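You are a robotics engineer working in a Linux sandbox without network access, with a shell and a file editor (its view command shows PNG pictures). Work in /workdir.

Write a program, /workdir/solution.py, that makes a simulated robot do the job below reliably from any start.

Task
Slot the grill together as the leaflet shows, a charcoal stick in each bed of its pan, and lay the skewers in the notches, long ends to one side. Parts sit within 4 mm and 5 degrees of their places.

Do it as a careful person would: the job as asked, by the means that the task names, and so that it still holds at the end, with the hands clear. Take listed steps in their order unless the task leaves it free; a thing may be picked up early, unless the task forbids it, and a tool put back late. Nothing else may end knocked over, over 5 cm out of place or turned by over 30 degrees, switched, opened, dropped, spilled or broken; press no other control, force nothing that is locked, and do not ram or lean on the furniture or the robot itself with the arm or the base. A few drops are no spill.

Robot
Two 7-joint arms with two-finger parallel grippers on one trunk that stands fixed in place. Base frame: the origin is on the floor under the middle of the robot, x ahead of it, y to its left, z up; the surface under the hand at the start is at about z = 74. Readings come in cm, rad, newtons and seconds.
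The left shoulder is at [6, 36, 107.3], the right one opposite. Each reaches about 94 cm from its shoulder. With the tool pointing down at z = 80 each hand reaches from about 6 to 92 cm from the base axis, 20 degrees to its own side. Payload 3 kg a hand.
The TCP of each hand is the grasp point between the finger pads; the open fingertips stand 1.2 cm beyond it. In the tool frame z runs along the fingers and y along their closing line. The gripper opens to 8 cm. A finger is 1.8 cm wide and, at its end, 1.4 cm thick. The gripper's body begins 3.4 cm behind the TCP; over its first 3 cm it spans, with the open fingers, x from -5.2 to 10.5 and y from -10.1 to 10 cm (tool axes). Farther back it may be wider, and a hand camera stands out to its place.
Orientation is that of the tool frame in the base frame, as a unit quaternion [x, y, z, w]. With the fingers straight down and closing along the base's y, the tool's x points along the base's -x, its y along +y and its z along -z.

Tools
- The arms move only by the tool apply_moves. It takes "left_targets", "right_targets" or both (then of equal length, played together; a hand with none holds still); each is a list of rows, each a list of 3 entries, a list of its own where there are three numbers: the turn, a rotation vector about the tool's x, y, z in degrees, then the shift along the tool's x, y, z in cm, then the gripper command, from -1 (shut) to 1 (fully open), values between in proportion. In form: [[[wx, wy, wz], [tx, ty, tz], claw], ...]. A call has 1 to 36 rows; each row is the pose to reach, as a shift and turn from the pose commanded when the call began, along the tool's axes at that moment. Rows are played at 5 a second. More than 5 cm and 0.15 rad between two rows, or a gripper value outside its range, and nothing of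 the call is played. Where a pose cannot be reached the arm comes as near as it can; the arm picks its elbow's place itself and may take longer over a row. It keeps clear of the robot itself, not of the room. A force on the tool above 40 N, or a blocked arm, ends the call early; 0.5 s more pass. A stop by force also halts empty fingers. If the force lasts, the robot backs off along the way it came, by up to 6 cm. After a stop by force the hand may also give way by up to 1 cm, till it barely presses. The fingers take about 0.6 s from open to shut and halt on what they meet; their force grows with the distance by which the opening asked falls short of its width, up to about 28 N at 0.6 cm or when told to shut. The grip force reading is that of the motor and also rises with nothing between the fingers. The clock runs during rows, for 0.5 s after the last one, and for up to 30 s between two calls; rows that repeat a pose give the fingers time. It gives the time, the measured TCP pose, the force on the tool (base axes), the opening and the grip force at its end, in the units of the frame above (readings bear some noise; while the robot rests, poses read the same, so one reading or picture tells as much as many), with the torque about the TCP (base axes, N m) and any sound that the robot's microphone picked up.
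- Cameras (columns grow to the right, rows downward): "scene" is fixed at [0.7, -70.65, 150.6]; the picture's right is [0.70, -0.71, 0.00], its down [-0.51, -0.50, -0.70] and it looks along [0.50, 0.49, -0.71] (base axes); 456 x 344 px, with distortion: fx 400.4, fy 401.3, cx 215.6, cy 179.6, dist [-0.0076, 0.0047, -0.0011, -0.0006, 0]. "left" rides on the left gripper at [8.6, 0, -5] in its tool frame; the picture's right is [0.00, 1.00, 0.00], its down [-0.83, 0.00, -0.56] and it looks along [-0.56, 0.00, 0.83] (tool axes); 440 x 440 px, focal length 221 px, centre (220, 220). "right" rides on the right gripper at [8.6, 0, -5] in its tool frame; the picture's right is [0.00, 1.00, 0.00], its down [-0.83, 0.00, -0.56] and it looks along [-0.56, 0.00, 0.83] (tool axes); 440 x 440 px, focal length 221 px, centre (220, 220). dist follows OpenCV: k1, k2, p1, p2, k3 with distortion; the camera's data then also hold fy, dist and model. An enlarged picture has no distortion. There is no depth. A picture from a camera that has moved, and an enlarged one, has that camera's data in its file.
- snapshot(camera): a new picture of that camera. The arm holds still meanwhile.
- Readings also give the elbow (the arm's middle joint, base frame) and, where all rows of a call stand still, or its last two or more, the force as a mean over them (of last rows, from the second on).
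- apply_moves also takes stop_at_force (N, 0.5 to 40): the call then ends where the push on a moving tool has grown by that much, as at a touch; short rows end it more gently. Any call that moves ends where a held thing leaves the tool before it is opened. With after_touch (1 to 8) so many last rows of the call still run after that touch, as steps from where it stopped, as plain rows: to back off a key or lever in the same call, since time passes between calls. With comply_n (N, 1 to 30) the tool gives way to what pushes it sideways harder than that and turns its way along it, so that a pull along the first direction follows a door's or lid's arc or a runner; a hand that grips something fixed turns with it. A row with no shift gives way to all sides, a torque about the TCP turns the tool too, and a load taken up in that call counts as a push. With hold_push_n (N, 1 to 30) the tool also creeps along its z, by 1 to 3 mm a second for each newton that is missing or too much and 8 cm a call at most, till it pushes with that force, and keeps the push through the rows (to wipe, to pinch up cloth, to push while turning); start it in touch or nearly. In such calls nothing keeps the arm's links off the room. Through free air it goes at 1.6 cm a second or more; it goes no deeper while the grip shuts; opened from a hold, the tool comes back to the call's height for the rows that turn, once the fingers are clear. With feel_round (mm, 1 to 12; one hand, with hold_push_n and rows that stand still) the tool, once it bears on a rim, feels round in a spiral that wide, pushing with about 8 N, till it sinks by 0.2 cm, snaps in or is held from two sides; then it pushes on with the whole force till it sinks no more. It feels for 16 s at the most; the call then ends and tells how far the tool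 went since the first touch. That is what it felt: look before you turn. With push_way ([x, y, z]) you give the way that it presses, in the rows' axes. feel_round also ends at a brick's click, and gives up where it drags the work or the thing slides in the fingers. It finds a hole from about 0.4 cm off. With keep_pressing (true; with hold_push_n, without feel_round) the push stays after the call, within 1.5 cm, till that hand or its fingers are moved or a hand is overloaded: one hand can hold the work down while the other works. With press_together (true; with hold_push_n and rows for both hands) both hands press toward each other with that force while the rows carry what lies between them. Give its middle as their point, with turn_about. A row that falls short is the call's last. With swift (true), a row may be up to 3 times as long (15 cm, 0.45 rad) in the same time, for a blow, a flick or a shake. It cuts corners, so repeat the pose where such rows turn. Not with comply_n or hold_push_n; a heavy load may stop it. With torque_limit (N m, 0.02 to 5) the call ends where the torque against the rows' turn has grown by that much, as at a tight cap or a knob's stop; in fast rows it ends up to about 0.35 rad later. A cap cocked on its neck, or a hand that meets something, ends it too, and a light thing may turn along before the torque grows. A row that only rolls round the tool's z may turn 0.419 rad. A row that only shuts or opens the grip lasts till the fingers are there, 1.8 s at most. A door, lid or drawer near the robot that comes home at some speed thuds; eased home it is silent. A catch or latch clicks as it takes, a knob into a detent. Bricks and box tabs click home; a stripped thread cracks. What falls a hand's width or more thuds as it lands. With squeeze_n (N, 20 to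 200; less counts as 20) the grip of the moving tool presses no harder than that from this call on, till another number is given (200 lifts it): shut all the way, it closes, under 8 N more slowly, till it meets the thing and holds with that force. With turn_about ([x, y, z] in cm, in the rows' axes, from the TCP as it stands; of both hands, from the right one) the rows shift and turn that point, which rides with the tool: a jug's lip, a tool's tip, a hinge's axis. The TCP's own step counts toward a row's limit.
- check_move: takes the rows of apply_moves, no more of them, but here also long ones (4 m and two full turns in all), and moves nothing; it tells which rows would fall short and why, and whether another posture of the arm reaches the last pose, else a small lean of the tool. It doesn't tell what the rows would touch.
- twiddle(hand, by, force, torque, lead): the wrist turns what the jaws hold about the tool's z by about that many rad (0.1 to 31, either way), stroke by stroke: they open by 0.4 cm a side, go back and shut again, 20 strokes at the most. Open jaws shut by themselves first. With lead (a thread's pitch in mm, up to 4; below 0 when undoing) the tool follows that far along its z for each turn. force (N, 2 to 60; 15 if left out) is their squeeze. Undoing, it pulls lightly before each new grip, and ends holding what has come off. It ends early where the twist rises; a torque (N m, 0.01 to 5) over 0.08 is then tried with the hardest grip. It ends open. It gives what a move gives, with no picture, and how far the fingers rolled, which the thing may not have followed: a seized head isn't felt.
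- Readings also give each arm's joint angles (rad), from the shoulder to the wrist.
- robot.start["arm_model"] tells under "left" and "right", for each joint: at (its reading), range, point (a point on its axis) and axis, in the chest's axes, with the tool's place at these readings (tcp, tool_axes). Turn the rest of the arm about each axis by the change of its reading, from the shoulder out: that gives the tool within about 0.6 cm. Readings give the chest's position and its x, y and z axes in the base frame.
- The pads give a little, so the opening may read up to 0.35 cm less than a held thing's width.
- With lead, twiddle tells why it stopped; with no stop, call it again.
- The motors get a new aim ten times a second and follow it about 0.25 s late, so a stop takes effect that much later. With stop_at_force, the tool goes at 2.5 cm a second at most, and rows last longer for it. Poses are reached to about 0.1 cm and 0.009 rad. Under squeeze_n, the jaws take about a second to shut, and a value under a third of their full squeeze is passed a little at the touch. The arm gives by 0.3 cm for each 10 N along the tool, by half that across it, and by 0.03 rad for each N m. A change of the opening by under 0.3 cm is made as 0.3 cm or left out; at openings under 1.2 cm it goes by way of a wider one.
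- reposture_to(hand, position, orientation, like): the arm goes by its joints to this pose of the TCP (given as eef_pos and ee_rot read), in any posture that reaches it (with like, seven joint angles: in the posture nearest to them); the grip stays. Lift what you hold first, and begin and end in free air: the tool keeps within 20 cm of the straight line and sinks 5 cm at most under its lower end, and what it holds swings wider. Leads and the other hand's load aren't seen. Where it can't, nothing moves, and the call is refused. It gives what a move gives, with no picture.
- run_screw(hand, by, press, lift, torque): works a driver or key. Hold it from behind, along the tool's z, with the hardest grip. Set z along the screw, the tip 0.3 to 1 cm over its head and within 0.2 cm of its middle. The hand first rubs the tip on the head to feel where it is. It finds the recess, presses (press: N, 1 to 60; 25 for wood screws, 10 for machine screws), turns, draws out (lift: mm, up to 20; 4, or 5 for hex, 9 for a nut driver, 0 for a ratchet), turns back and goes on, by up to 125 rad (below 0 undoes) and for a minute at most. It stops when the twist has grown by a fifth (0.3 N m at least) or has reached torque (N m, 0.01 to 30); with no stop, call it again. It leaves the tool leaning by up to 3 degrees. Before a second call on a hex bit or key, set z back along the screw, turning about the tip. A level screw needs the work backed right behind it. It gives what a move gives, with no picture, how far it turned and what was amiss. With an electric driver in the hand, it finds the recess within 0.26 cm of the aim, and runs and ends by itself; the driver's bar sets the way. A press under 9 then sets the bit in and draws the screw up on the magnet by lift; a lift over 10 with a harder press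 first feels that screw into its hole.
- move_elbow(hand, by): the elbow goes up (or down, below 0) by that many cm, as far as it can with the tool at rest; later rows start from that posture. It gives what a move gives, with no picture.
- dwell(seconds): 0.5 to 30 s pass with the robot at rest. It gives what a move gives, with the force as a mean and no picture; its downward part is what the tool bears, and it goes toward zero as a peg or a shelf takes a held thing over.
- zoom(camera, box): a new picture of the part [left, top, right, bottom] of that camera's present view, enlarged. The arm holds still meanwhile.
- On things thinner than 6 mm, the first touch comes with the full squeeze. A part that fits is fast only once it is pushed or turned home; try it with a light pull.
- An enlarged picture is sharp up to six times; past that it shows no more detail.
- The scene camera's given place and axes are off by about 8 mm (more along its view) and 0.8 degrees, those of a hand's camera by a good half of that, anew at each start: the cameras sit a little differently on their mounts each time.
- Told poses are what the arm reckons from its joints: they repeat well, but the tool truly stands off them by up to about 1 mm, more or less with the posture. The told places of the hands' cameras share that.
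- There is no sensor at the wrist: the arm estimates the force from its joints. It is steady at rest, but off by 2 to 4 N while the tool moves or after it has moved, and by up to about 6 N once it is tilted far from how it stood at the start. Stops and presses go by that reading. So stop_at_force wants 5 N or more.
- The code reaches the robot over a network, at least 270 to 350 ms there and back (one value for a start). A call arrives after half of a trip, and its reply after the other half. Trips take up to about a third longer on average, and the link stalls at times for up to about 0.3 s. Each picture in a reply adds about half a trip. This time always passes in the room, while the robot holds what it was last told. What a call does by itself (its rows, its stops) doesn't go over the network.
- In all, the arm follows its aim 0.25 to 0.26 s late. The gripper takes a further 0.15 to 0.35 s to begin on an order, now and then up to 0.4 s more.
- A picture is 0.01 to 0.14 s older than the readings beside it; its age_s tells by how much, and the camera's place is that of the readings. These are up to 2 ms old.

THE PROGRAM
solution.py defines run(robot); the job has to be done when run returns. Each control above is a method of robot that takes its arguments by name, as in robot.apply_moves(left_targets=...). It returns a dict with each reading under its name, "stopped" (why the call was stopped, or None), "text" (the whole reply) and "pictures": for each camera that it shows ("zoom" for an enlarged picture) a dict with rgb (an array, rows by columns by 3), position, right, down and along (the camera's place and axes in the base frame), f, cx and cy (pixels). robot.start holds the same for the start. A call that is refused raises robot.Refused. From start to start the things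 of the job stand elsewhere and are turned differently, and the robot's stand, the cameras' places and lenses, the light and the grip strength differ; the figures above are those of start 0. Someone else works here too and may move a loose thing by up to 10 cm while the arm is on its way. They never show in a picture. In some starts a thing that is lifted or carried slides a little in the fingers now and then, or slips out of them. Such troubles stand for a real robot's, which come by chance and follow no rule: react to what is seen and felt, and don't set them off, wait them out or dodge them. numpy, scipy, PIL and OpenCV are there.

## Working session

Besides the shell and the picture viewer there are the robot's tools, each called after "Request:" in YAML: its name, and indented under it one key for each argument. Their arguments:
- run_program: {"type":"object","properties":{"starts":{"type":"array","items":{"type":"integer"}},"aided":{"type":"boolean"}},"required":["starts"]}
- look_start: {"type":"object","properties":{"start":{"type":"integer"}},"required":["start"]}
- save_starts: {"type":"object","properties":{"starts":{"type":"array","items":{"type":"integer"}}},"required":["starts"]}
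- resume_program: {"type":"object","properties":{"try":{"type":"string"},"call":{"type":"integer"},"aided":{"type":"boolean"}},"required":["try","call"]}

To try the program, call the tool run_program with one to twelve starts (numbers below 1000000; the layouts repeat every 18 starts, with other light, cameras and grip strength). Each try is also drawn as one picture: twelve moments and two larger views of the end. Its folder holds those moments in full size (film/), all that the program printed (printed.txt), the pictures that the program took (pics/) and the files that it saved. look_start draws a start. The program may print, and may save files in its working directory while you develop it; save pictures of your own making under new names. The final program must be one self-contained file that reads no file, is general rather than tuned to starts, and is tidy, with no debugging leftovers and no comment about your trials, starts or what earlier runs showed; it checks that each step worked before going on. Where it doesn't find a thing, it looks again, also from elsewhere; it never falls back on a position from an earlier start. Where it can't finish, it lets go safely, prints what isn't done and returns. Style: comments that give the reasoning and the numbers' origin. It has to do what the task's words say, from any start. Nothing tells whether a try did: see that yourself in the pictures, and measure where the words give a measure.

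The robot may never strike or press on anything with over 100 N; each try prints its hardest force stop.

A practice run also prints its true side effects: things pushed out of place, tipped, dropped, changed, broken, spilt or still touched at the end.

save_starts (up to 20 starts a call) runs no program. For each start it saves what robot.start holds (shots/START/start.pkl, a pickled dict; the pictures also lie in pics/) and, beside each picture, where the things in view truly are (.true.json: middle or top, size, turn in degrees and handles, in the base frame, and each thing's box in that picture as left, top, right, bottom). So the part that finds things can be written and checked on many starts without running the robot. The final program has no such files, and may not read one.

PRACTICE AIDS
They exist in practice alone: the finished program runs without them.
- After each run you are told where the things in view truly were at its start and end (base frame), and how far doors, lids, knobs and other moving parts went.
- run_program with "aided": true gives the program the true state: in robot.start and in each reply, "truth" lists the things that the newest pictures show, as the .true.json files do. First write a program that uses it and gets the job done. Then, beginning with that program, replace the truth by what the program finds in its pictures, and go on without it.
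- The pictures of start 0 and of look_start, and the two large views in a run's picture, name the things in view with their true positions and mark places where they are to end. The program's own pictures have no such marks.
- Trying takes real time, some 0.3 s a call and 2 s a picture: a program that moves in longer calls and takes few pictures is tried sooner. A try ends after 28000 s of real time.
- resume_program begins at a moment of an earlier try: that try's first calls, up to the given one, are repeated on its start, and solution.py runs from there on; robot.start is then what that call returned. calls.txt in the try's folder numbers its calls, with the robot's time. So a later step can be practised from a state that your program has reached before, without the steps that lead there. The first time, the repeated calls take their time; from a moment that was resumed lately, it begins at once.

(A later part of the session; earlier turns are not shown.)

View /workdir/pics/a.png

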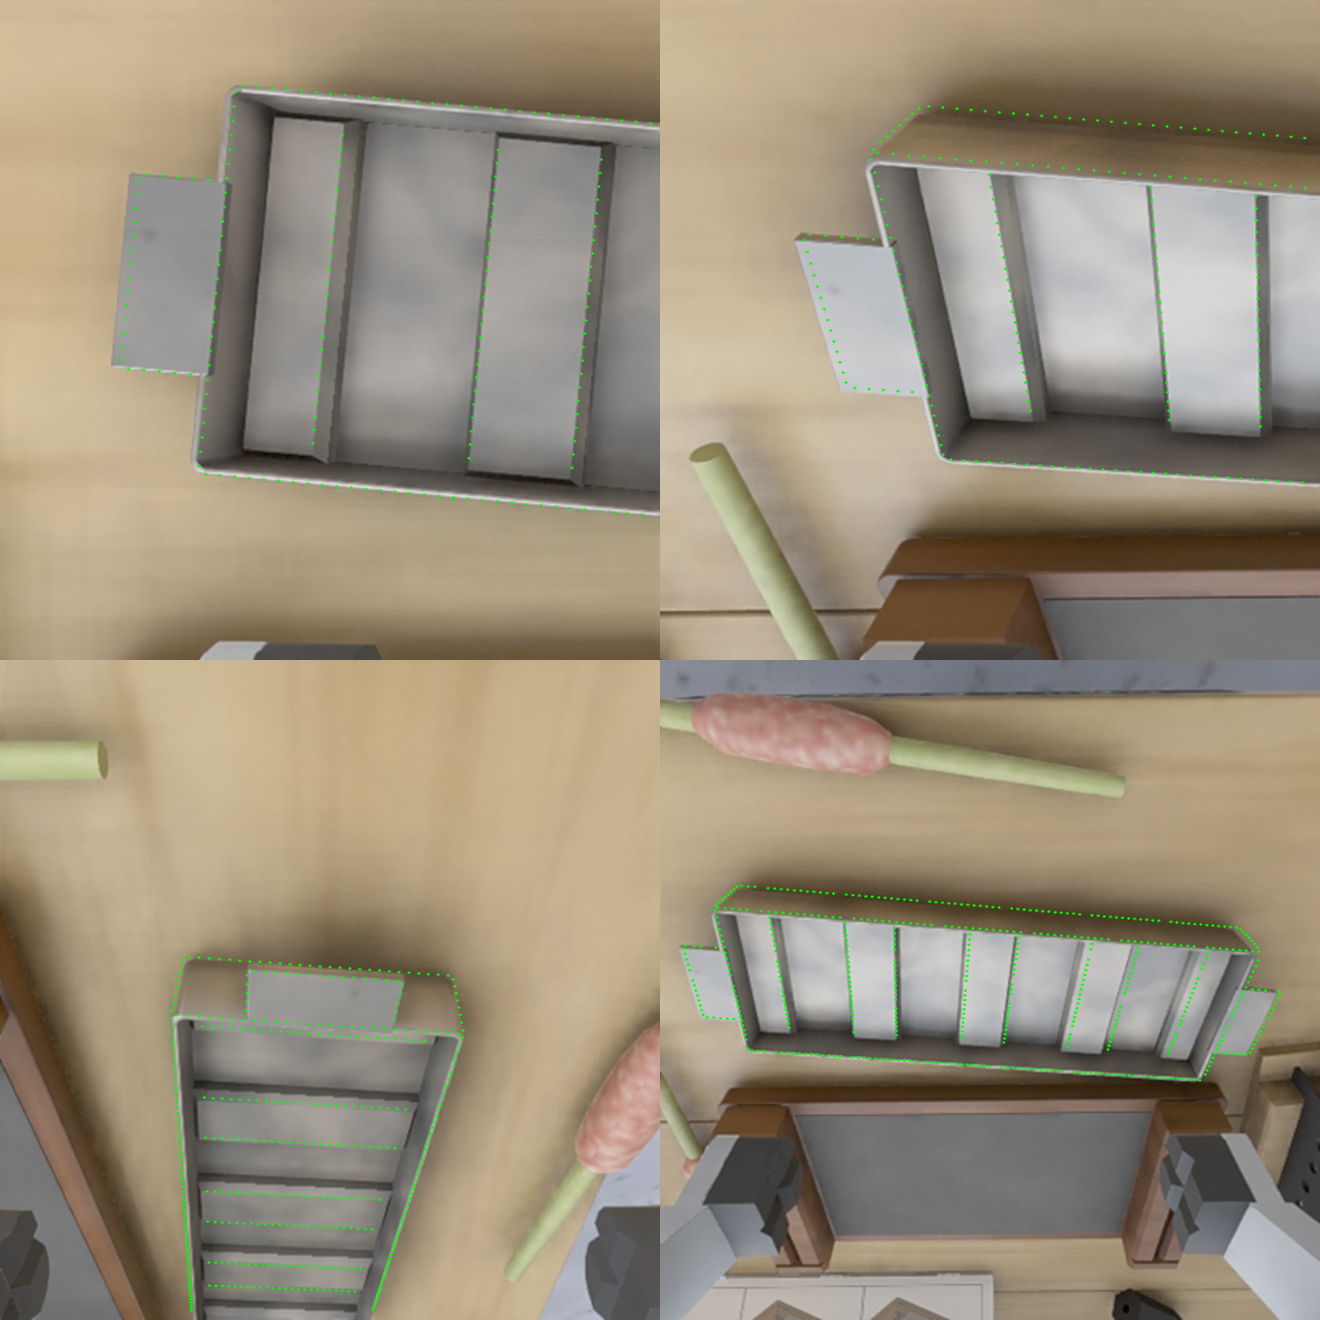

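```bash
cd /workdir; ls; ls src dev runs | head -120; wc -l src/*; cat src/a_geom.py src/b_shapes.py
```

```text
dev
pics
runs
shots
solution.py
src
start0
dev:
ba.py
cam.py
core.py
edg.py
fing0.py
finger.npy
finger2.npy
fitall.py
fitbase.py
fitted.pkl
lg.sh
lib0.py
lib1.py
mont.py
mounts.pkl
o1.py
o2.py
show.py
sv.py
tab.py
tab.txt
tc.pkl
w0.pkl
w1.pkl
w10.pkl
w11.pkl
w12.pkl
w13.pkl
w14.pkl
w15.pkl
w16.pkl
w17.pkl
w2.pkl
w3.pkl
w4.pkl
w5.pkl
w6.pkl
w7.pkl
w8.pkl
w9.pkl

runs:
002_start1
003_start0
004_start0
005_start12
005_start4
006_start13
007_start13
008_start0
008_start1
008_start2
008_start3
008_start4
008_start5
008_start6
008_start7
008_start8
009_start10
009_start11
009_start12
009_start13
009_start14
009_start15
009_start16
009_start17
009_start9

src:
a_geom.py
b_shapes.py
c_view.py
d_world.py
  149 src/a_geom.py
  150 src/b_shapes.py
  266 src/c_view.py
  129 src/d_world.py
  694 total
"""Builds the skewer grill of the leaflet: end plates, pan, charcoal, side plates, skewers.

Lengths are in cm and poses are 4x4 matrices in the base frame. The parts' sizes were measured
in calibrated close-ups of the hand cameras; the robot's figures come from its description.
"""
import itertools

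import cv2
import numpy as np
from numpy.linalg import inv, norm
from scipy.ndimage import gaussian_filter1d, grey_dilation
from scipy.spatial.transform import Rotation

TABLE = 74.0
UP = np.array([0.0, 0.0, 1.0])


class Trouble(Exception):
    """A step did not work out."""


# ---------------------------------------------------------------- geometry

def shift(x=0.0, y=0.0, z=0.0):
    pose = np.eye(4)
    pose[:3, 3] = x, y, z
    return pose


def turn(x=0.0, y=0.0, z=0.0):
    """The pose of a rotation vector given in degrees."""
    pose = np.eye(4)
    pose[:3, :3] = Rotation.from_rotvec([x, y, z], degrees=True).as_matrix()
    return pose


def steps_to_poses(steps):
    """Poses of steps (x, y, z, then a rotation vector in degrees), one or many."""
    steps = np.asarray(steps, float)
    poses = np.zeros(steps.shape[:-1] + (4, 4))
    poses[..., :3, :3] = Rotation.from_rotvec(steps[..., 3:], degrees=True).as_matrix()
    poses[..., :3, 3] = steps[..., :3]
    poses[..., 3, 3] = 1
    return poses


def step_between(start, end):
    """The step, in the axes of start, that leads to end."""
    change = inv(start) @ end
    return np.r_[change[:3, 3], Rotation.from_matrix(change[:3, :3]).as_rotvec(degrees=True)]


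def carry(pose, points):
    """Points of a frame (or of many frames), as the outer frame has them."""
    return points @ np.swapaxes(pose[..., :3, :3], -1, -2) + pose[..., None, :3, 3]


def unit(vectors):
    return vectors / np.maximum(norm(vectors, axis=-1, keepdims=True), 1e-9)


def heading(vector):
    return np.degrees(np.arctan2(vector[1], vector[0]))


def lattice(xs, ys, zs):
    return np.array(list(itertools.product(*map(np.atleast_1d, (xs, ys, zs)))), float)


CUBE = lattice((-1, 1), (-1, 1), (-1, 1))


def box(x, y, z, pose=np.eye(4)):
    """A one-box solid. Each span is (low, high), or a half size about zero.

    A solid is an array of boxes, each the matrix that maps the cube of +-1 onto it, so that
    pose @ solid moves it.
    """
    spans = np.array([span if np.ndim(span) else (-span, span) for span in (x, y, z)], float)
    return (pose @ shift(*spans.mean(1)) @ np.diag([*np.ptp(spans, axis=1) / 2, 1]))[None]


def join(solids):
    return np.concatenate([np.zeros((0, 4, 4)), *solids])


def clearance(first, second):
    """The gap between two solids by separating axes: never more than the true one."""
    apart = first[:, None, :3, 3] - second[None, :, :3, 3]
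    radius = [norm(solid[:, :3, :3], axis=(1, 2)) for solid in (first, second)]
    i, j = np.nonzero(norm(apart, axis=2) < radius[0][:, None] + radius[1] + 5)
    if not len(i):
        return 5.0
    a, b = first[i, :3, :3].swapaxes(1, 2), second[j, :3, :3].swapaxes(1, 2)
    sides = np.concatenate([a, b], 1)
    axes = unit(np.concatenate([sides, np.cross(a[:, :, None], b[:, None]).reshape(-1, 9, 3)], 1))
    gaps = abs(axes @ apart[i, j, :, None])[..., 0] - abs(axes @ sides.swapaxes(1, 2)).sum(2)
    return min(5.0, np.where(norm(axes, axis=2) > 0.5, gaps, -np.inf).max(1).min())


def hidden(points, eye, solid):
    """Which points have a box of the solid between them and the eye."""
    if not len(points):
        return np.zeros(0, bool)
    # Only boxes near the cone from the eye round the points can hide any.
    middle, offsets = points.mean(0), solid[:, :3, 3] - eye
    ahead = np.clip(offsets @ (middle - eye) / np.sum((middle - eye) ** 2), 0, 1)[:, None]
    beside = norm(offsets - ahead * (middle - eye), axis=1) - norm(solid[:, :3, :3], axis=(1, 2))
    solid = solid[beside < ahead[:, 0] * norm(points - middle, axis=1).max() + 2]
    into = inv(solid)
    start = carry(into, points)
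    way = carry(into, eye[None]) - start
    way[abs(way) < 1e-9] = 1e-9
    # The boxes are shrunk by 0.6 mm, so that they do not hide their own edges.
    size = np.maximum(1 - 0.06 / norm(solid[:, :3, :3], axis=1), 0.2)[:, None]
    low, high = (-size - start) / way, (size - start) / way
    enter, leave = np.minimum(low, high).max(2), np.maximum(low, high).min(2)
    return (np.maximum(enter, 0) < np.minimum(leave, 1)).any(0)


def edge(start, end, faces=(UP, UP), crease=True, spacing=0.3):
    """Samples of an edge: point, direction, the normals of its two faces, and whether it shows
    when both of these face the camera (on black things only the outline does)."""
    start, end = np.array(start, float), np.array(end, float)
    count = max(1, round(norm(end - start) / spacing))
    points = start + ((np.arange(count) + 0.5) / count)[:, None] * (end - start)
    rest = np.r_[unit(end - start), faces[0], faces[1], crease]
    return np.hstack([points, np.tile(rest, (count, 1))])


def carry_edges(pose, edges):
    moved = edges.copy()
    moved[:, :12] = (edges[:, :12].reshape(-1, 4, 3) @ pose[:3, :3].T).reshape(-1, 12)
    moved[:, :3] += pose[:3, 3]
    return moved


def prism(outline, low, high, pose, crease=False, spacing=0.3):
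    """The edges of an anticlockwise outline in the xy plane of pose, drawn out along its z."""
    corners = np.c_[outline, np.zeros(len(outline))]
    following = np.roll(corners, -1, 0)
    normals = unit(np.cross(following - corners, UP))
    edges = []
    for k, (a, b) in enumerate(zip(corners, following)):
        edges += [edge(a + z * UP, b + z * UP, (normals[k], side * UP), crease, spacing)
                  for z, side in ((low, -1), (high, 1))]
        if np.cross(normals[k - 1], normals[k])[2] > 0:
            edges.append(edge(a + low * UP, a + high * UP, normals[[k - 1, k]], crease, spacing))
    return carry_edges(pose, np.vstack(edges))


# ---------------------------------------------------------------- shapes

class Shape:
    """What a kind of thing is like, in its own frame (x along its length, z up).

    solid serves for collisions and for what it hides, edges for fitting, and patches for finding
    it: (colour, weight, points), the colour being expected there or, under a weight below zero,
    not expected. The first patch has the colour by which the thing is looked for.
    """

    def __init__(self, name, solid, edges=np.zeros((0, 13)), patches=()):
        self.name, self.solid, self.edges, self.patches = name, solid, edges, patches
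        self.corners = carry(solid, CUBE).reshape(-1, 3)


def both(*values):
    return [side * value for value in values for side in (1, -1)]


def mirrored(half):
    """A closed outline from its right half, which runs from the bottom to the top."""
    return np.array(half + [(-x, z) for x, z in half[::-1]], float)


def fourfold(lines):
    """Level edges seen from above, each with its mirror images in x and y."""
    return np.vstack([edge(*(np.array(line) * [x, y, 1])) for line in lines
                      for x in (1, -1) for y in (1, -1)])


def lathe(profile, sides=16):
    """The edges of a body turned about x, from its profile of (x, radius)."""
    def radial(k):
        return np.array([0, np.cos(2 * np.pi * k / sides), np.sin(2 * np.pi * k / sides)])

    along, edges = np.array([1.0, 0, 0]), []
    for k in range(sides):
        for (x0, r0), (x1, r1) in zip(profile, profile[1:]):
            faces = [unit(radial(k + half) * (x1 - x0) + along * (r0 - r1)) for half in both(0.5)]
            edges.append(edge(x0 * along + r0 * radial(k), x1 * along + r1 * radial(k), faces, False))
        for x, r in (profile[0], profile[-1]):
            edges.append(edge(x * along + r * radial(k), x * along + r * radial(k + 1),
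                              (radial(k + 0.5), np.sign(x) * along), False))
    return np.vstack(edges)


SLOTS = both(12.5)
SLITS = both(4.5)
BEDS = [-8.6, -2.87, 2.87, 8.6]
NOTCHES = 3.4 * np.arange(-3, 4)
UPRIGHT = turn(x=90)

BASE = Shape(
    "base",
    join([box(15, 7.5, (0, 1.6))] + [box(1.8, 7.2, (1.6, 4), shift(x)) for x in SLOTS]),
    fourfold([((0, y, 1.63), (9.6, y, 1.63)) for y in (6.5, 7.39)]
             + [((10.54, 0, 1.65), (10.54, 6, 1.65))]
             + [((x, 0, 4), (x, 5.5, 4)) for x in (10.92, 12.09, 12.9, 14.04)]
             + [((11.2, y, 4), (13.8, y, 4)) for y in (6.32, 7.04)]
             + [((x, 5.87, 4), (x + 0.7, 5.87, 4)) for x in (11.1, 13.1)]),
    [("brown", 1, lattice(both(11.5, 13.5), np.arange(-6, 7, 2), 4)),
     ("grey", 1, lattice(np.arange(-8, 9, 4), (-5.5, 0, 5.5), 1.6))])

END_PLATE = Shape(
    "end plate",
    join([box(6, 0.15, (0, 7))] + [box(1.95, 0.15, (7, 10), shift(x)) for x in both(4.05)]),
    prism(mirrored([(6, 0), (6, 10), (5.08, 10), (4.69, 9.2), (4.69, 7.5), (4.31, 7.5), (4.31, 9.2),
                    (3.92, 10), (2.68, 10), (2.05, 8.5), (2.05, 7)]), -0.15, 0.15, UPRIGHT),
    [("black", 1, np.vstack([lattice(both(1.8, 5.3), 0, (3, 4.8, 6.3)), lattice(both(3.3), 0, (7.5, 9))])),
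     ("black", -0.5, np.vstack([lattice(both(7.2), 0, (3, 6, 9)), lattice(both(3.5), 0, 11.5)]))])

SIDE_PLATE = Shape(
    "side plate",
    box(14.5, 0.15, (0, 7.6)),
    prism(mirrored([(11.92, 0), (12.31, 0.8), (12.31, 2.5), (12.69, 2.5), (12.69, 0.8), (13.08, 0),
                    (14.5, 0), (14.5, 7.6)]
                   + [(x + dx, z) for x in NOTCHES[:3:-1] for dx, z in ((1.2, 7.6), (0, 6.4), (-1.2, 7.6))]
                   + [(1.2, 7.6), (0.01, 6.4)]), -0.15, 0.15, UPRIGHT, crease=True),
    [("grey", 1, lattice(both(1.7, 5.1, 8.5, 12, 13, 14), 0, 7.6)),
     ("grey", -0.5, lattice(both(1.7, 5.1, 8.5, 12, 13, 14), both(0.8), 7.6))])

PAN = Shape(
    "pan",
    join([box(12, 4, (0, 0.45))]
         + [box(12, 0.1, (0, 2.4), shift(y=y)) for y in both(3.9)]
         + [box(0.1, 4, (0, 2.4), shift(x)) for x in both(11.9)]
         + [box(0.9, 2, (2.2, 2.4), shift(x)) for x in both(12.9)]
         + [box(1.13, 3.7, (0.45, 1.15), shift(x)) for x in (0, 5.77, -5.77)]),
    np.vstack([prism(mirrored([(12, -4), (12, 4)]), 0, 2.4, np.eye(4), crease=True),
               fourfold([((x, 0, 1.15), (x, 3.5, 1.15)) for x in (1.15, 4.65, 6.9, 10.3)]
                        + [((13.8, 0, 2.4), (13.8, 2, 2.4)), ((12.2, 2, 2.4), (13.8, 2, 2.4))])]),
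    [("grey", 1, np.vstack([lattice(both(0.3, 5.8, 10.8), (-3, 0, 3), 1.2),
                            lattice(both(13), both(1.2), 2.4)])),
     ("grey", -0.7, np.vstack([lattice(both(3, 9), both(5.6), 1.2), lattice(both(15), both(1), 2.4)]))])

# A charcoal stick is a hexagonal prism that lies on a flat; its frame is at its middle.
STICK = Shape(
    "charcoal stick",
    join([box(3.3, 0.875, 1.5, turn(x=angle)) for angle in (0, 60, 120)]),
    prism(1.75 * np.array([(np.sin(a), -np.cos(a)) for a in np.arange(6) * np.pi / 3]), -3.3, 3.3,
          turn(y=90)),
    [("black", 1, lattice(both(0.9, 2.7), both(0.9), 0)),
     ("black", -0.7, np.vstack([lattice(both(0.9, 2.7), both(3), 0), lattice(both(4.8), both(0.8), 0)]))])

# A skewer's frame is at the middle of the meat, with x toward the long end.
SKEWER = Shape(
    "skewer",
    join([box((-6.2, 12.5), 0.42, 0.42), box(3.3, 1.05, 1.05)]),
    lathe([(-6.22, 0.47), (-3.58, 0.47), (-2.7, 0.98), (-1.4, 1.1), (1.4, 1.1), (2.7, 0.98),
           (3.58, 0.46), (12.52, 0.39)]),
    [("meat", 1, lattice(both(0.9, 2.6), both(0.45), 0)),
     ("stalk", 1, lattice([-5.6, -4.4, *np.linspace(4.4, 11.9, 6)], 0, 0)),
     ("meat", -0.3, lattice(both(1.3), both(1.8), 0))])

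HOLDER = Shape("plate holder", join([box(7, 8.2, (0, 0.8)), box(5.1, 8.2, (0, 2.5))]))
# The plates stand 4 cm apart on the holder's floor, the end plates side by side.
HOLDER_PLACES = [(shape, shift(0, y, 0.8)) for shape, y in
                 ((END_PLATE, -6), (END_PLATE, -2), (SIDE_PLATE, 2), (SIDE_PLATE, 6))]

TRAY = Shape(
    "skewer board",
    box(15.5, 10.4, (0, 1)),
    fourfold([((0, 10, 1), (15, 10, 1)), ((15.1, 0, 1), (15.1, 10, 1))]),
    [("green", 1, np.vstack([lattice(both(2.1, 6.4, 10.7), both(3, 9.2), 1), lattice(both(14.4), both(3, 9.2), 1)])),
     ("green", -1, np.vstack([lattice(both(4, 12), both(11), 1), lattice(both(16.2), both(3, 8), 1)]))])

# The leaflet is an A3 tent card that leans back by 25 degrees; its frame is at its front foot.
LEAFLET_FACE = turn(x=-25)
LEAFLET = Shape(
    "leaflet",
    join([box(21.2, (0, 0.3), (0, 30), LEAFLET_FACE), box(21.2, (0, 19), (0, 0.2)),
          box(21.2, (8, 19), (0, 17))]),
    carry_edges(LEAFLET_FACE, np.vstack(
        [edge(a, b, [(0, -1, 0)] * 2, spacing=0.6) for a, b in
         (((-21, 0, 0.1), (21, 0, 0.1)), ((21, 0, 0), (21, 0, 29)), ((-21, 0, 0), (-21, 0, 29)))])),
    [("white", 1, carry(LEAFLET_FACE, np.vstack([lattice(np.linspace(-20, 20, 9), 0, 1.2),
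                                                 lattice(both(20.2, 10.3), 0, (6, 11))]))),
     ("wood", 1, np.vstack([lattice(np.linspace(-20, 20, 9), -1.2, 0), lattice(both(22.5), (0, 2), 0)]))])


def hand_solid(opening):
    """The gripper in its tool frame: fingertips, shafts, palm, and the two boxes on its sides."""
    half = opening / 2
    fingers = [box(1.1, np.sort(side * (half + np.array(y))), z) for side in (1, -1)
               for y, z in (((0, 1.32), (-0.65, 1.2)), ((0.6, 1.9), (-1.45, -0.65)),
                            ((1.1, 2.4), (-3.4, -1.45)))]
    return join(fingers + [box(1.8, 10.1, (-4.4, -3.35)), box(2.7, 10.2, (-10, -4.4)),
                           box((-5.3, 0), 4.5, (-10, -4.6)), box((0, 10.6), 2.5, (-9.5, -4.2))])
```

```bash
cd /workdir; cat src/c_view.py src/d_world.py
```

```text
# ---------------------------------------------------------------- pictures

# Colours as ranges of lightness, red over green, and green over blue. All three are logarithms
# relative to the table's wood in the same camera, which cancels exposure and colour cast.
COLOURS = {
    "wood": ((-0.6, 0.4), (-0.08, 0.07), (-0.14, 0.13)),
    "black": ((-9, -0.66), (-0.3, 0.04), (-0.5, -0.08)),
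    "grey": ((-0.7, 0.8), (-0.24, -0.05), (-0.4, -0.16)),
    "white": ((-0.2, 0.8), (-0.24, -0.05), (-0.45, -0.16)),
    "brown": ((-9, -0.1), (0.06, 9), (-0.3, 9)),
    "meat": ((-0.6, 9), (0.03, 9), (-0.4, -0.08)),
    "stalk": ((-0.45, 9), (-0.32, -0.1), (-0.13, 9)),
    "green": ((-9, 0.1), (-9, -0.19), (-0.28, 9)),
}
COLOUR_SOFTNESS = 0.2, 0.04, 0.06


def tints(logs):
    return np.stack([logs.mean(-1), logs[..., 0] - logs[..., 1], logs[..., 1] - logs[..., 2]], -1)


def wood_colour(views):
    """The commonest warm colour of the table in front of the robot, as logarithms."""
    spots = lattice(np.arange(45, 85), np.arange(-45, 50), TABLE)
    logs = np.log(np.vstack([view.sample(view.rgb, spots)[0][view.frames(view.project(spots))]
                             for view in views]) + 4)
    warmth = logs[:, 0] - logs[:, 2]
    colour = np.median(logs[warmth > np.median(warmth)], 0)
    for _ in range(8):
        weights = np.exp(-0.5 * np.square(tints(logs - colour) / COLOUR_SOFTNESS).sum(1))
        colour = weights @ logs / weights.sum()
    return colour


class View:
    """A picture with the pose of its camera (x right, y down, z along the view)."""

    def __init__(self, picture, camera, hand=join([]), wood=None):
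        self.rgb = np.asarray(picture["rgb"], np.float32)
        self.focal = picture["f"]
        self.centre = np.array([picture["cx"], picture["cy"]]) - 0.5
        self.size = np.array(self.rgb.shape[1::-1])
        self.camera = camera
        self.hand = hand
        self.wood = wood
        self.maps = {}
        # The root evens out the grain and brings up edges in dark places.
        self.tones = np.sqrt(self.rgb * 255)

    @property
    def eye(self):
        return self.camera[:3, 3]

    def project(self, points):
        local = (points - self.eye) @ self.camera[:3, :3]
        return local[..., :2] / np.maximum(local[..., 2:], 0.5) * self.focal + self.centre

    def frames(self, pixels, margin=0):
        return ((pixels >= margin) & (pixels <= self.size - 1 - margin)).all(-1)

    def at_height(self, pixels, height):
        rays = np.c_[(pixels - self.centre) / self.focal, np.ones(len(pixels))]
        rays = rays @ self.camera[:3, :3].T
        return self.eye + rays * (height - self.eye[2]) / np.minimum(rays[:, 2:], -0.01)

    def sample(self, image, points):
        """The image's values where the points appear, and which of them are in the picture."""
        pixels = self.project(points)
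        columns, rows = np.moveaxis(np.clip(pixels + 0.5, 0, self.size - 1).astype(int), -1, 0)
        return image[rows, columns], self.frames(pixels)

    def colour_map(self, colour):
        """How well each pixel has that colour, from 0 to 1."""
        if colour not in self.maps:
            tint = tints(np.log(cv2.GaussianBlur(self.rgb, (0, 0), 0.6) + 4) - self.wood)
            low, high = np.transpose(COLOURS[colour])
            inside = np.minimum(tint - low, high - tint) / COLOUR_SOFTNESS + 0.5
            self.maps[colour] = np.clip(inside, 0, 1).prod(2).astype(np.float32)
        return self.maps[colour]

    def uncovered(self, solid):
        """The pixels that show neither the solid nor the camera's own hand."""
        mask = np.ones(self.rgb.shape[:2], np.uint8)
        for corners in carry(join([solid, self.hand]), CUBE):
            outline = cv2.convexHull(np.rint(self.project(corners)).astype(np.int32))
            cv2.fillConvexPoly(mask, outline, 0)
        return cv2.erode(mask, None)

    def visible_edges(self, pose, edges, solid, most=500):
        """Those edge samples of a thing at pose that this view shows past the solid."""
        placed = carry_edges(pose, edges)
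        sight = unit(self.eye - placed[:, :3])
        facing = (placed[:, 6:12].reshape(-1, 2, 3) * sight[:, None]).sum(2) > 0
        shown = np.where(placed[:, 12] > 0, facing.any(1), facing.sum(1) == 1)
        shown &= abs((sight * placed[:, 3:6]).sum(1)) < 0.97
        shown &= self.frames(self.project(placed[:, :3]), 5)
        shown[shown] = ~hidden(placed[shown, :3], self.eye, join([solid, self.hand]))
        chosen = np.flatnonzero(shown)
        return edges[chosen[np.linspace(0, len(chosen) - 1, min(most, len(chosen))).astype(int)]]

    def contrast_across(self, pose, edges, reach):
        """For each edge sample: the contrast at half-pixel offsets across its picture, out to
        reach, and how many pixels it moves that way for each unit of a step of the pose."""
        def pixels_at(step):
            return self.project(carry(pose @ steps_to_poses(step), edges[:, :3]))

        pixels = pixels_at(np.zeros(6))
        along = unit(self.project(carry(pose, edges[:, :3] + 0.01 * edges[:, 3:6])) - pixels)
        across = along[:, ::-1] * [-1, 1]
        rates = ((pixels_at(0.01 * np.eye(6)) - pixels) * across).sum(2).T / 0.01
        offsets = np.arange(-2 * reach - 6, 2 * reach + 7) / 2
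        line = pixels[:, None] + offsets[:, None] * across[:, None]
        tones = sum(cv2.remap(self.tones, (line + k * along[:, None]).astype(np.float32), None,
                              cv2.INTER_LINEAR, borderMode=cv2.BORDER_REPLICATE)
                    for k in (-2, -1, 0, 1, 2)) / 5
        slope = gaussian_filter1d(tones, 1.6, axis=1, order=1)[:, 6:-6]
        return 2 * norm(slope, axis=2), rates


def best_step(contrast, rates, spread, prior, rng):
    """The step that puts most edge samples on contrast, by a search from blurred to sharp."""
    merit = np.log(contrast / (contrast + 6) + 1e-3)
    middle, rows = contrast.shape[1] // 2, np.arange(len(rates))
    steps = np.vstack([np.zeros(6), rng.normal(size=(3000, 6)) * spread])
    for blur in (6, 4, 2.5, 1.5, 1, 0.6):
        # Peaks are widened, not averaged: an average would favour cluttered places.
        bell = -np.square(np.arange(-int(5 * blur), int(5 * blur) + 1) / 2 / blur) / 2
        widened = np.exp(grey_dilation(merit, structure=bell[None]))
        columns = np.clip(np.rint(2 * steps @ rates.T).astype(int) + middle, 0, 2 * middle)
        score = widened[rows, columns].mean(1) - 0.001 * prior(steps)
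        best = steps[np.argsort(-score)[:100]]
        scatter = inv(rates.T @ rates / len(rates) / (0.35 * blur) ** 2 + np.diag(4 / spread ** 2))
        jitter = rng.normal(size=(1400, 6)) @ np.linalg.cholesky(scatter).T
        steps = np.vstack([best, np.repeat(best, 14, 0) + jitter])
    return best[0]


def nearest_peaks(contrast):
    """The offset in pixels of each row's likeliest peak, and whether it has one."""
    middle = contrast.shape[1] // 2
    before, here, after = contrast[:, :-2], contrast[:, 1:-1], contrast[:, 2:]
    offsets = np.arange(1 - middle, middle) / 2
    merit = ((here >= before) & (here > after)) * np.sqrt(here) * np.exp(-offsets ** 2 / 6)
    at = np.arange(len(contrast)), merit.argmax(1)
    bend = np.minimum(before[at] - 2 * here[at] + after[at], -1e-6)
    # A contrast of 3 is about twice what the grain of a plain surface gives.
    found = (merit[at] > 0) & (here[at] > 3)
    return (offsets[at[1]] + 0.25 * (before[at] - after[at]) / bend) * found, found


def fit_edges(pose, spread, sights):
    """Fits a model to pictures. spread is the doubt about pose, as a step in its own axes;
    sights(pose) gives the views with the edge samples that each shows.

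    Returns the pose and the share of the samples that lie on an edge of the picture.
    """
    first, spread, rng = pose, np.maximum(spread, 1e-3), np.random.default_rng(0)

    def measure(reach):
        parts = [view.contrast_across(pose, edges, reach) for view, edges in seen if len(edges)]
        return [np.vstack(column) for column in zip(*parts)]

    for scale in (1, 0.4, 0, 0, 0):
        seen = sights(pose)
        if sum(len(edges) for _, edges in seen) < 12:
            return first, 0.0
        gone = step_between(first, pose)
        contrast, rates = measure(4)
        if scale:
            reach = np.clip(3 * scale * np.percentile(norm(rates * spread, axis=1), 90), 6, 80)
            step = best_step(*measure(int(reach)), scale * spread,
                             lambda steps: (((gone + steps) / spread) ** 2).sum(1), rng)
        else:
            offsets, found = nearest_peaks(contrast)
            step = np.zeros(6)
            for _ in range(6):
                # Cauchy weights; neighbouring samples share their errors, hence the 0.2.
                weights = 0.2 * found / (0.5 + (offsets - rates @ step) ** 2)
                normal = rates.T @ (rates * weights[:, None]) + np.diag(spread ** -2.0)
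                step = np.linalg.solve(normal, rates.T @ (weights * offsets) - gone / spread ** 2)
        pose = pose @ steps_to_poses(step)
    return pose, np.mean(found & (abs(offsets - rates @ step) < 1))


def colour_share(colour, points, views, masks, doubt=1e-6):
    """How well points have a colour, as the mean of the views that show them, and how many do.
    With doubt, a point counts for less the fewer views show it."""
    total = count = 0
    for view, mask in zip(views, masks):
        value, framed = view.sample(np.where(mask, view.colour_map(colour), -1), points)
        shown = framed & (value >= 0)
        total, count = total + value * shown, count + shown
    return total / (count + doubt), count


def likeness(shape, poses, views, masks):
    """How well the pictures have the shape's colours at each of these poses; 1 at the most."""
    score = sum(weight * colour_share(colour, carry(poses, points), views, masks, 0.2)[0].mean(-1)
                for colour, weight, points in shape.patches)
    return score / sum(max(weight, 0) for _, weight, _ in shape.patches)


def likeliest_pose(shape, rests, views, masks, allowed, rng):
    """Searches for a shape that lies as one of the rests, shifted and turned on the table.

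    Guesses put a point of its first patch on a pixel of that colour; the best ones are bred.
    """
    colour, _, points = shape.patches[0]
    guesses = []
    for rest, (view, mask) in itertools.product(rests, zip(views, masks)):
        pixels = np.argwhere(view.colour_map(colour) * mask > 0.5)[:, ::-1]
        if len(pixels):
            count = 60000 // (len(rests) * len(views))
            poses = steps_to_poses(rng.uniform(0, 360, (count, 1)) * np.eye(6)[5]) @ rest
            anchors = carry(poses, rng.choice(points, (count, 1)))[:, 0]
            spots = view.at_height(rng.choice(pixels, count), anchors[:, 2:])
            poses[:, :3, 3] += spots - anchors
            agreed = colour_share(colour, spots, views, masks)[0] > 0.4
            guesses.append(poses[agreed & allowed(poses[:, :3, 3])])
    poses = rng.permutation(join(guesses))[:12000]
    if not len(poses):
        return None
    degrees_per_cm = 57 / norm(shape.corners, axis=1).max()
    for scatter in (1.2, 0.8, 0.5, 0.3, 0.15, 0):
        best = poses[np.argsort(-likeness(shape, poses, views, masks))[:150]]
        steps = rng.normal(size=(1500, 6)) * scatter * np.array([1, 1, 0, 0, 0, degrees_per_cm])
        poses = np.repeat(best, 10, 0)
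        poses[:, :3, :3] = steps_to_poses(steps)[:, :3, :3] @ poses[:, :3, :3]
        poses[:, :3, 3] += steps[:, :3]
        poses = join([best, poses[allowed(poses[:, :3, 3])]])
    return best[0]


# The hand camera as the robot's description gives it, in the tool frame.
CAMERA_MOUNT = shift(8.6, 0, -5) @ turn(y=-34.2) @ turn(z=90)
# Edges of a finger that this camera sees (x, y outward from the pad's face, z), and the palm's.
FINGER_EDGES = [
    ((1.09, 0.06, -0.574), (1.113, 0.672, -0.591)), ((1.036, 0.807, -0.45), (1.033, 0.811, 0.8)),
    ((0.776, 0.108, 1.122), (0.891, 0.718, 1.047)), ((1.024, 1.295, -0.45), (1.012, 1.295, 0.749)),
    ((-0.628, 0.076, -0.567), (-0.618, 0.578, -0.585)),
    ((1.047, 1.466, -0.661), (1.172, 2.246, -2.024)),
    ((-0.709, 0.717, -0.669), (-0.781, 1.186, -1.476)),
    ((1.186, 2.35, -2.254), (1.166, 2.357, -3.003))]
PALM_EDGE = (1.645, -5, -3.377), (1.645, 5, -3.377)


def true_mount(pictures):
    """Where a hand camera sits in the tool frame, from (picture, opening) pairs of the fingers."""
    seen = []
    for picture, opening in pictures:
        lines = [(np.array(line) + [0, opening / 2, 0]) * [1, side, 1]
                 for line in FINGER_EDGES for side in (1, -1)]
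        edges = np.vstack([edge(*line, spacing=norm(line[1] - line[0]) / 8) for line in lines]
                          + [edge(*PALM_EDGE, spacing=0.25)])
        seen.append((View(picture, np.eye(4)), carry_edges(inv(CAMERA_MOUNT), edges)))

    def sights(pose):
        return [(view, edges[view.frames(view.project(carry(pose, edges[:, :3])), 5)])
                for view, edges in seen]

    # The description has the mounts off by a good half of 8 mm and 0.8 degrees, most along the view.
    error, support = max((fit_edges(shift(z=depth), [0.35, 0.35, 0.45, 0.3, 0.3, 0.3], sights)
                          for depth in (-0.8, 0, 0.8)), key=lambda fit: fit[1])
    return CAMERA_MOUNT @ inv(error), support


# ---------------------------------------------------------------- what stands where

class Thing:
    """A shape at a pose. It rides with its parent (the base, the holder or a hand), if any."""

    def __init__(self, shape, pose, parent=None):
        self.shape, self.parent = shape, parent
        self.pose = pose
        self.done = False

    @property
    def pose(self):
        return self.parent.pose @ self.local if self.parent else self.local

    @pose.setter
    def pose(self, pose):
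        self.local = inv(self.parent.pose) @ pose if self.parent else pose

    @property
    def solid(self):
        return self.pose @ self.shape.solid

    def attach(self, parent):
        pose = self.pose
        self.parent = parent
        self.pose = pose


def assembled(shape, parts):
    """One shape of a thing and of the (shape, pose) parts that ride with it."""
    members = [(shape, np.eye(4))] + parts
    return Shape(shape.name, join([pose @ member.solid for member, pose in members]),
                 np.vstack([carry_edges(pose, member.edges) for member, pose in members]),
                 [(colour, weight, carry(pose, points)) for member, pose in members
                  for colour, weight, points in member.patches])


def levelled(pose):
    """The pose rolled about its x until its y is level."""
    return pose @ turn(x=-np.degrees(np.arctan2(pose[2, 1], pose[2, 2])))


def resting(*heights):
    return [shift(z=TABLE + height) for height in heights]


# What the job has: shape, count, and how high its frame is on the table (or on the skewer board).
# Large things come first, since what is found is left out of the later searches.
INVENTORY = [(BASE, 1, resting(0)), (LEAFLET, 1, resting(0)), (HOLDER, 1, resting(0)),
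             (PAN, 1, resting(0)), (SKEWER, 7, resting(1.1, 2.1)), (TRAY, 1, resting(0)),
             (STICK, 4, resting(1.5))]
TABLE_SOLID = box((0, 130), 100, (TABLE - 5, TABLE))


class World:
    """The things found so far, and the finding and measuring of them in pictures."""

    def __init__(self):
        self.things = []
        self.rng = np.random.default_rng(0)

    def all(self, shape):
        return [thing for thing in self.things if thing.shape is shape]

    def riders(self, thing):
        return [other for other in self.things if other.parent is thing]

    def solid(self, *without):
        """Everything but these things, their riders, and what is in a hand."""
        return join([thing.solid for thing in self.things
                     if thing not in without and thing.parent not in without
                     and not isinstance(thing.parent, Arm)])

    def whole(self, thing):
        return assembled(thing.shape, [(rider.shape, rider.local) for rider in self.riders(thing)])

    def fit(self, shape, pose, spread, views, others):
        """The pose that fits the pictures' edges, and the share of the edges that they show."""
        def sights(guess):
            solid = join([others, guess @ shape.solid])
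            return [(view, view.visible_edges(guess, shape.edges, solid, 900 // len(views)))
                    for view in views]

        pose, support = fit_edges(pose, np.array(spread, float), sights)
        return levelled(pose) if shape.name == SKEWER.name else pose, support

    def search(self, shape, rests, views, without=(), near=None):
        """The pose of a shape among the things not yet known, or None. near is (place, radius)."""
        others = self.solid(*without)
        masks = [view.uncovered(self.solid(*without, *self.all(TRAY))) for view in views]
        middle, radius = near or ((62, 0), 80)
        refuted = []

        def allowed(places):
            apart = [norm(places - place, axis=1) > 3 for place in refuted]
            return np.all([norm(places[:, :2] - middle[:2], axis=1) < radius, *apart], 0)

        for _ in range(3):
            guess = likeliest_pose(shape, rests, views, masks, allowed, self.rng)
            if guess is None:
                break
            size = np.ptp(shape.corners[:, 0])
            spread = [0.4, 0.4, 0.15, 0.1, 0.1, 50 / size]
            if shape is SKEWER:
                # A skewer may lean on the board's edge.
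                spread = [0.4, 0.3, 0.4, 0.01, 2.5, 2]
            pose, support = self.fit(shape, guess, spread, views, others)
            like = likeness(shape, pose, views, masks)
            note("search", shape.name, pose, like, support)
            if like > 0.35 and support > 0.45:
                return pose
            refuted.append(guess[:3, 3])
        return None

    def take_stock(self, views):
        """Looks for whatever is still missing; returns the names of what stays so."""
        missing = []
        for shape, count, rests in INVENTORY:
            parts = HOLDER_PLACES if shape is HOLDER else []
            while len(self.all(shape)) < count:
                pose = self.search(assembled(shape, parts) if parts else shape, rests, views)
                if pose is None:
                    missing.append(shape.name)
                    break
                thing = Thing(shape, pose)
                self.things += [thing] + [Thing(part, pose @ place, thing) for part, place in parts]
        return missing
```

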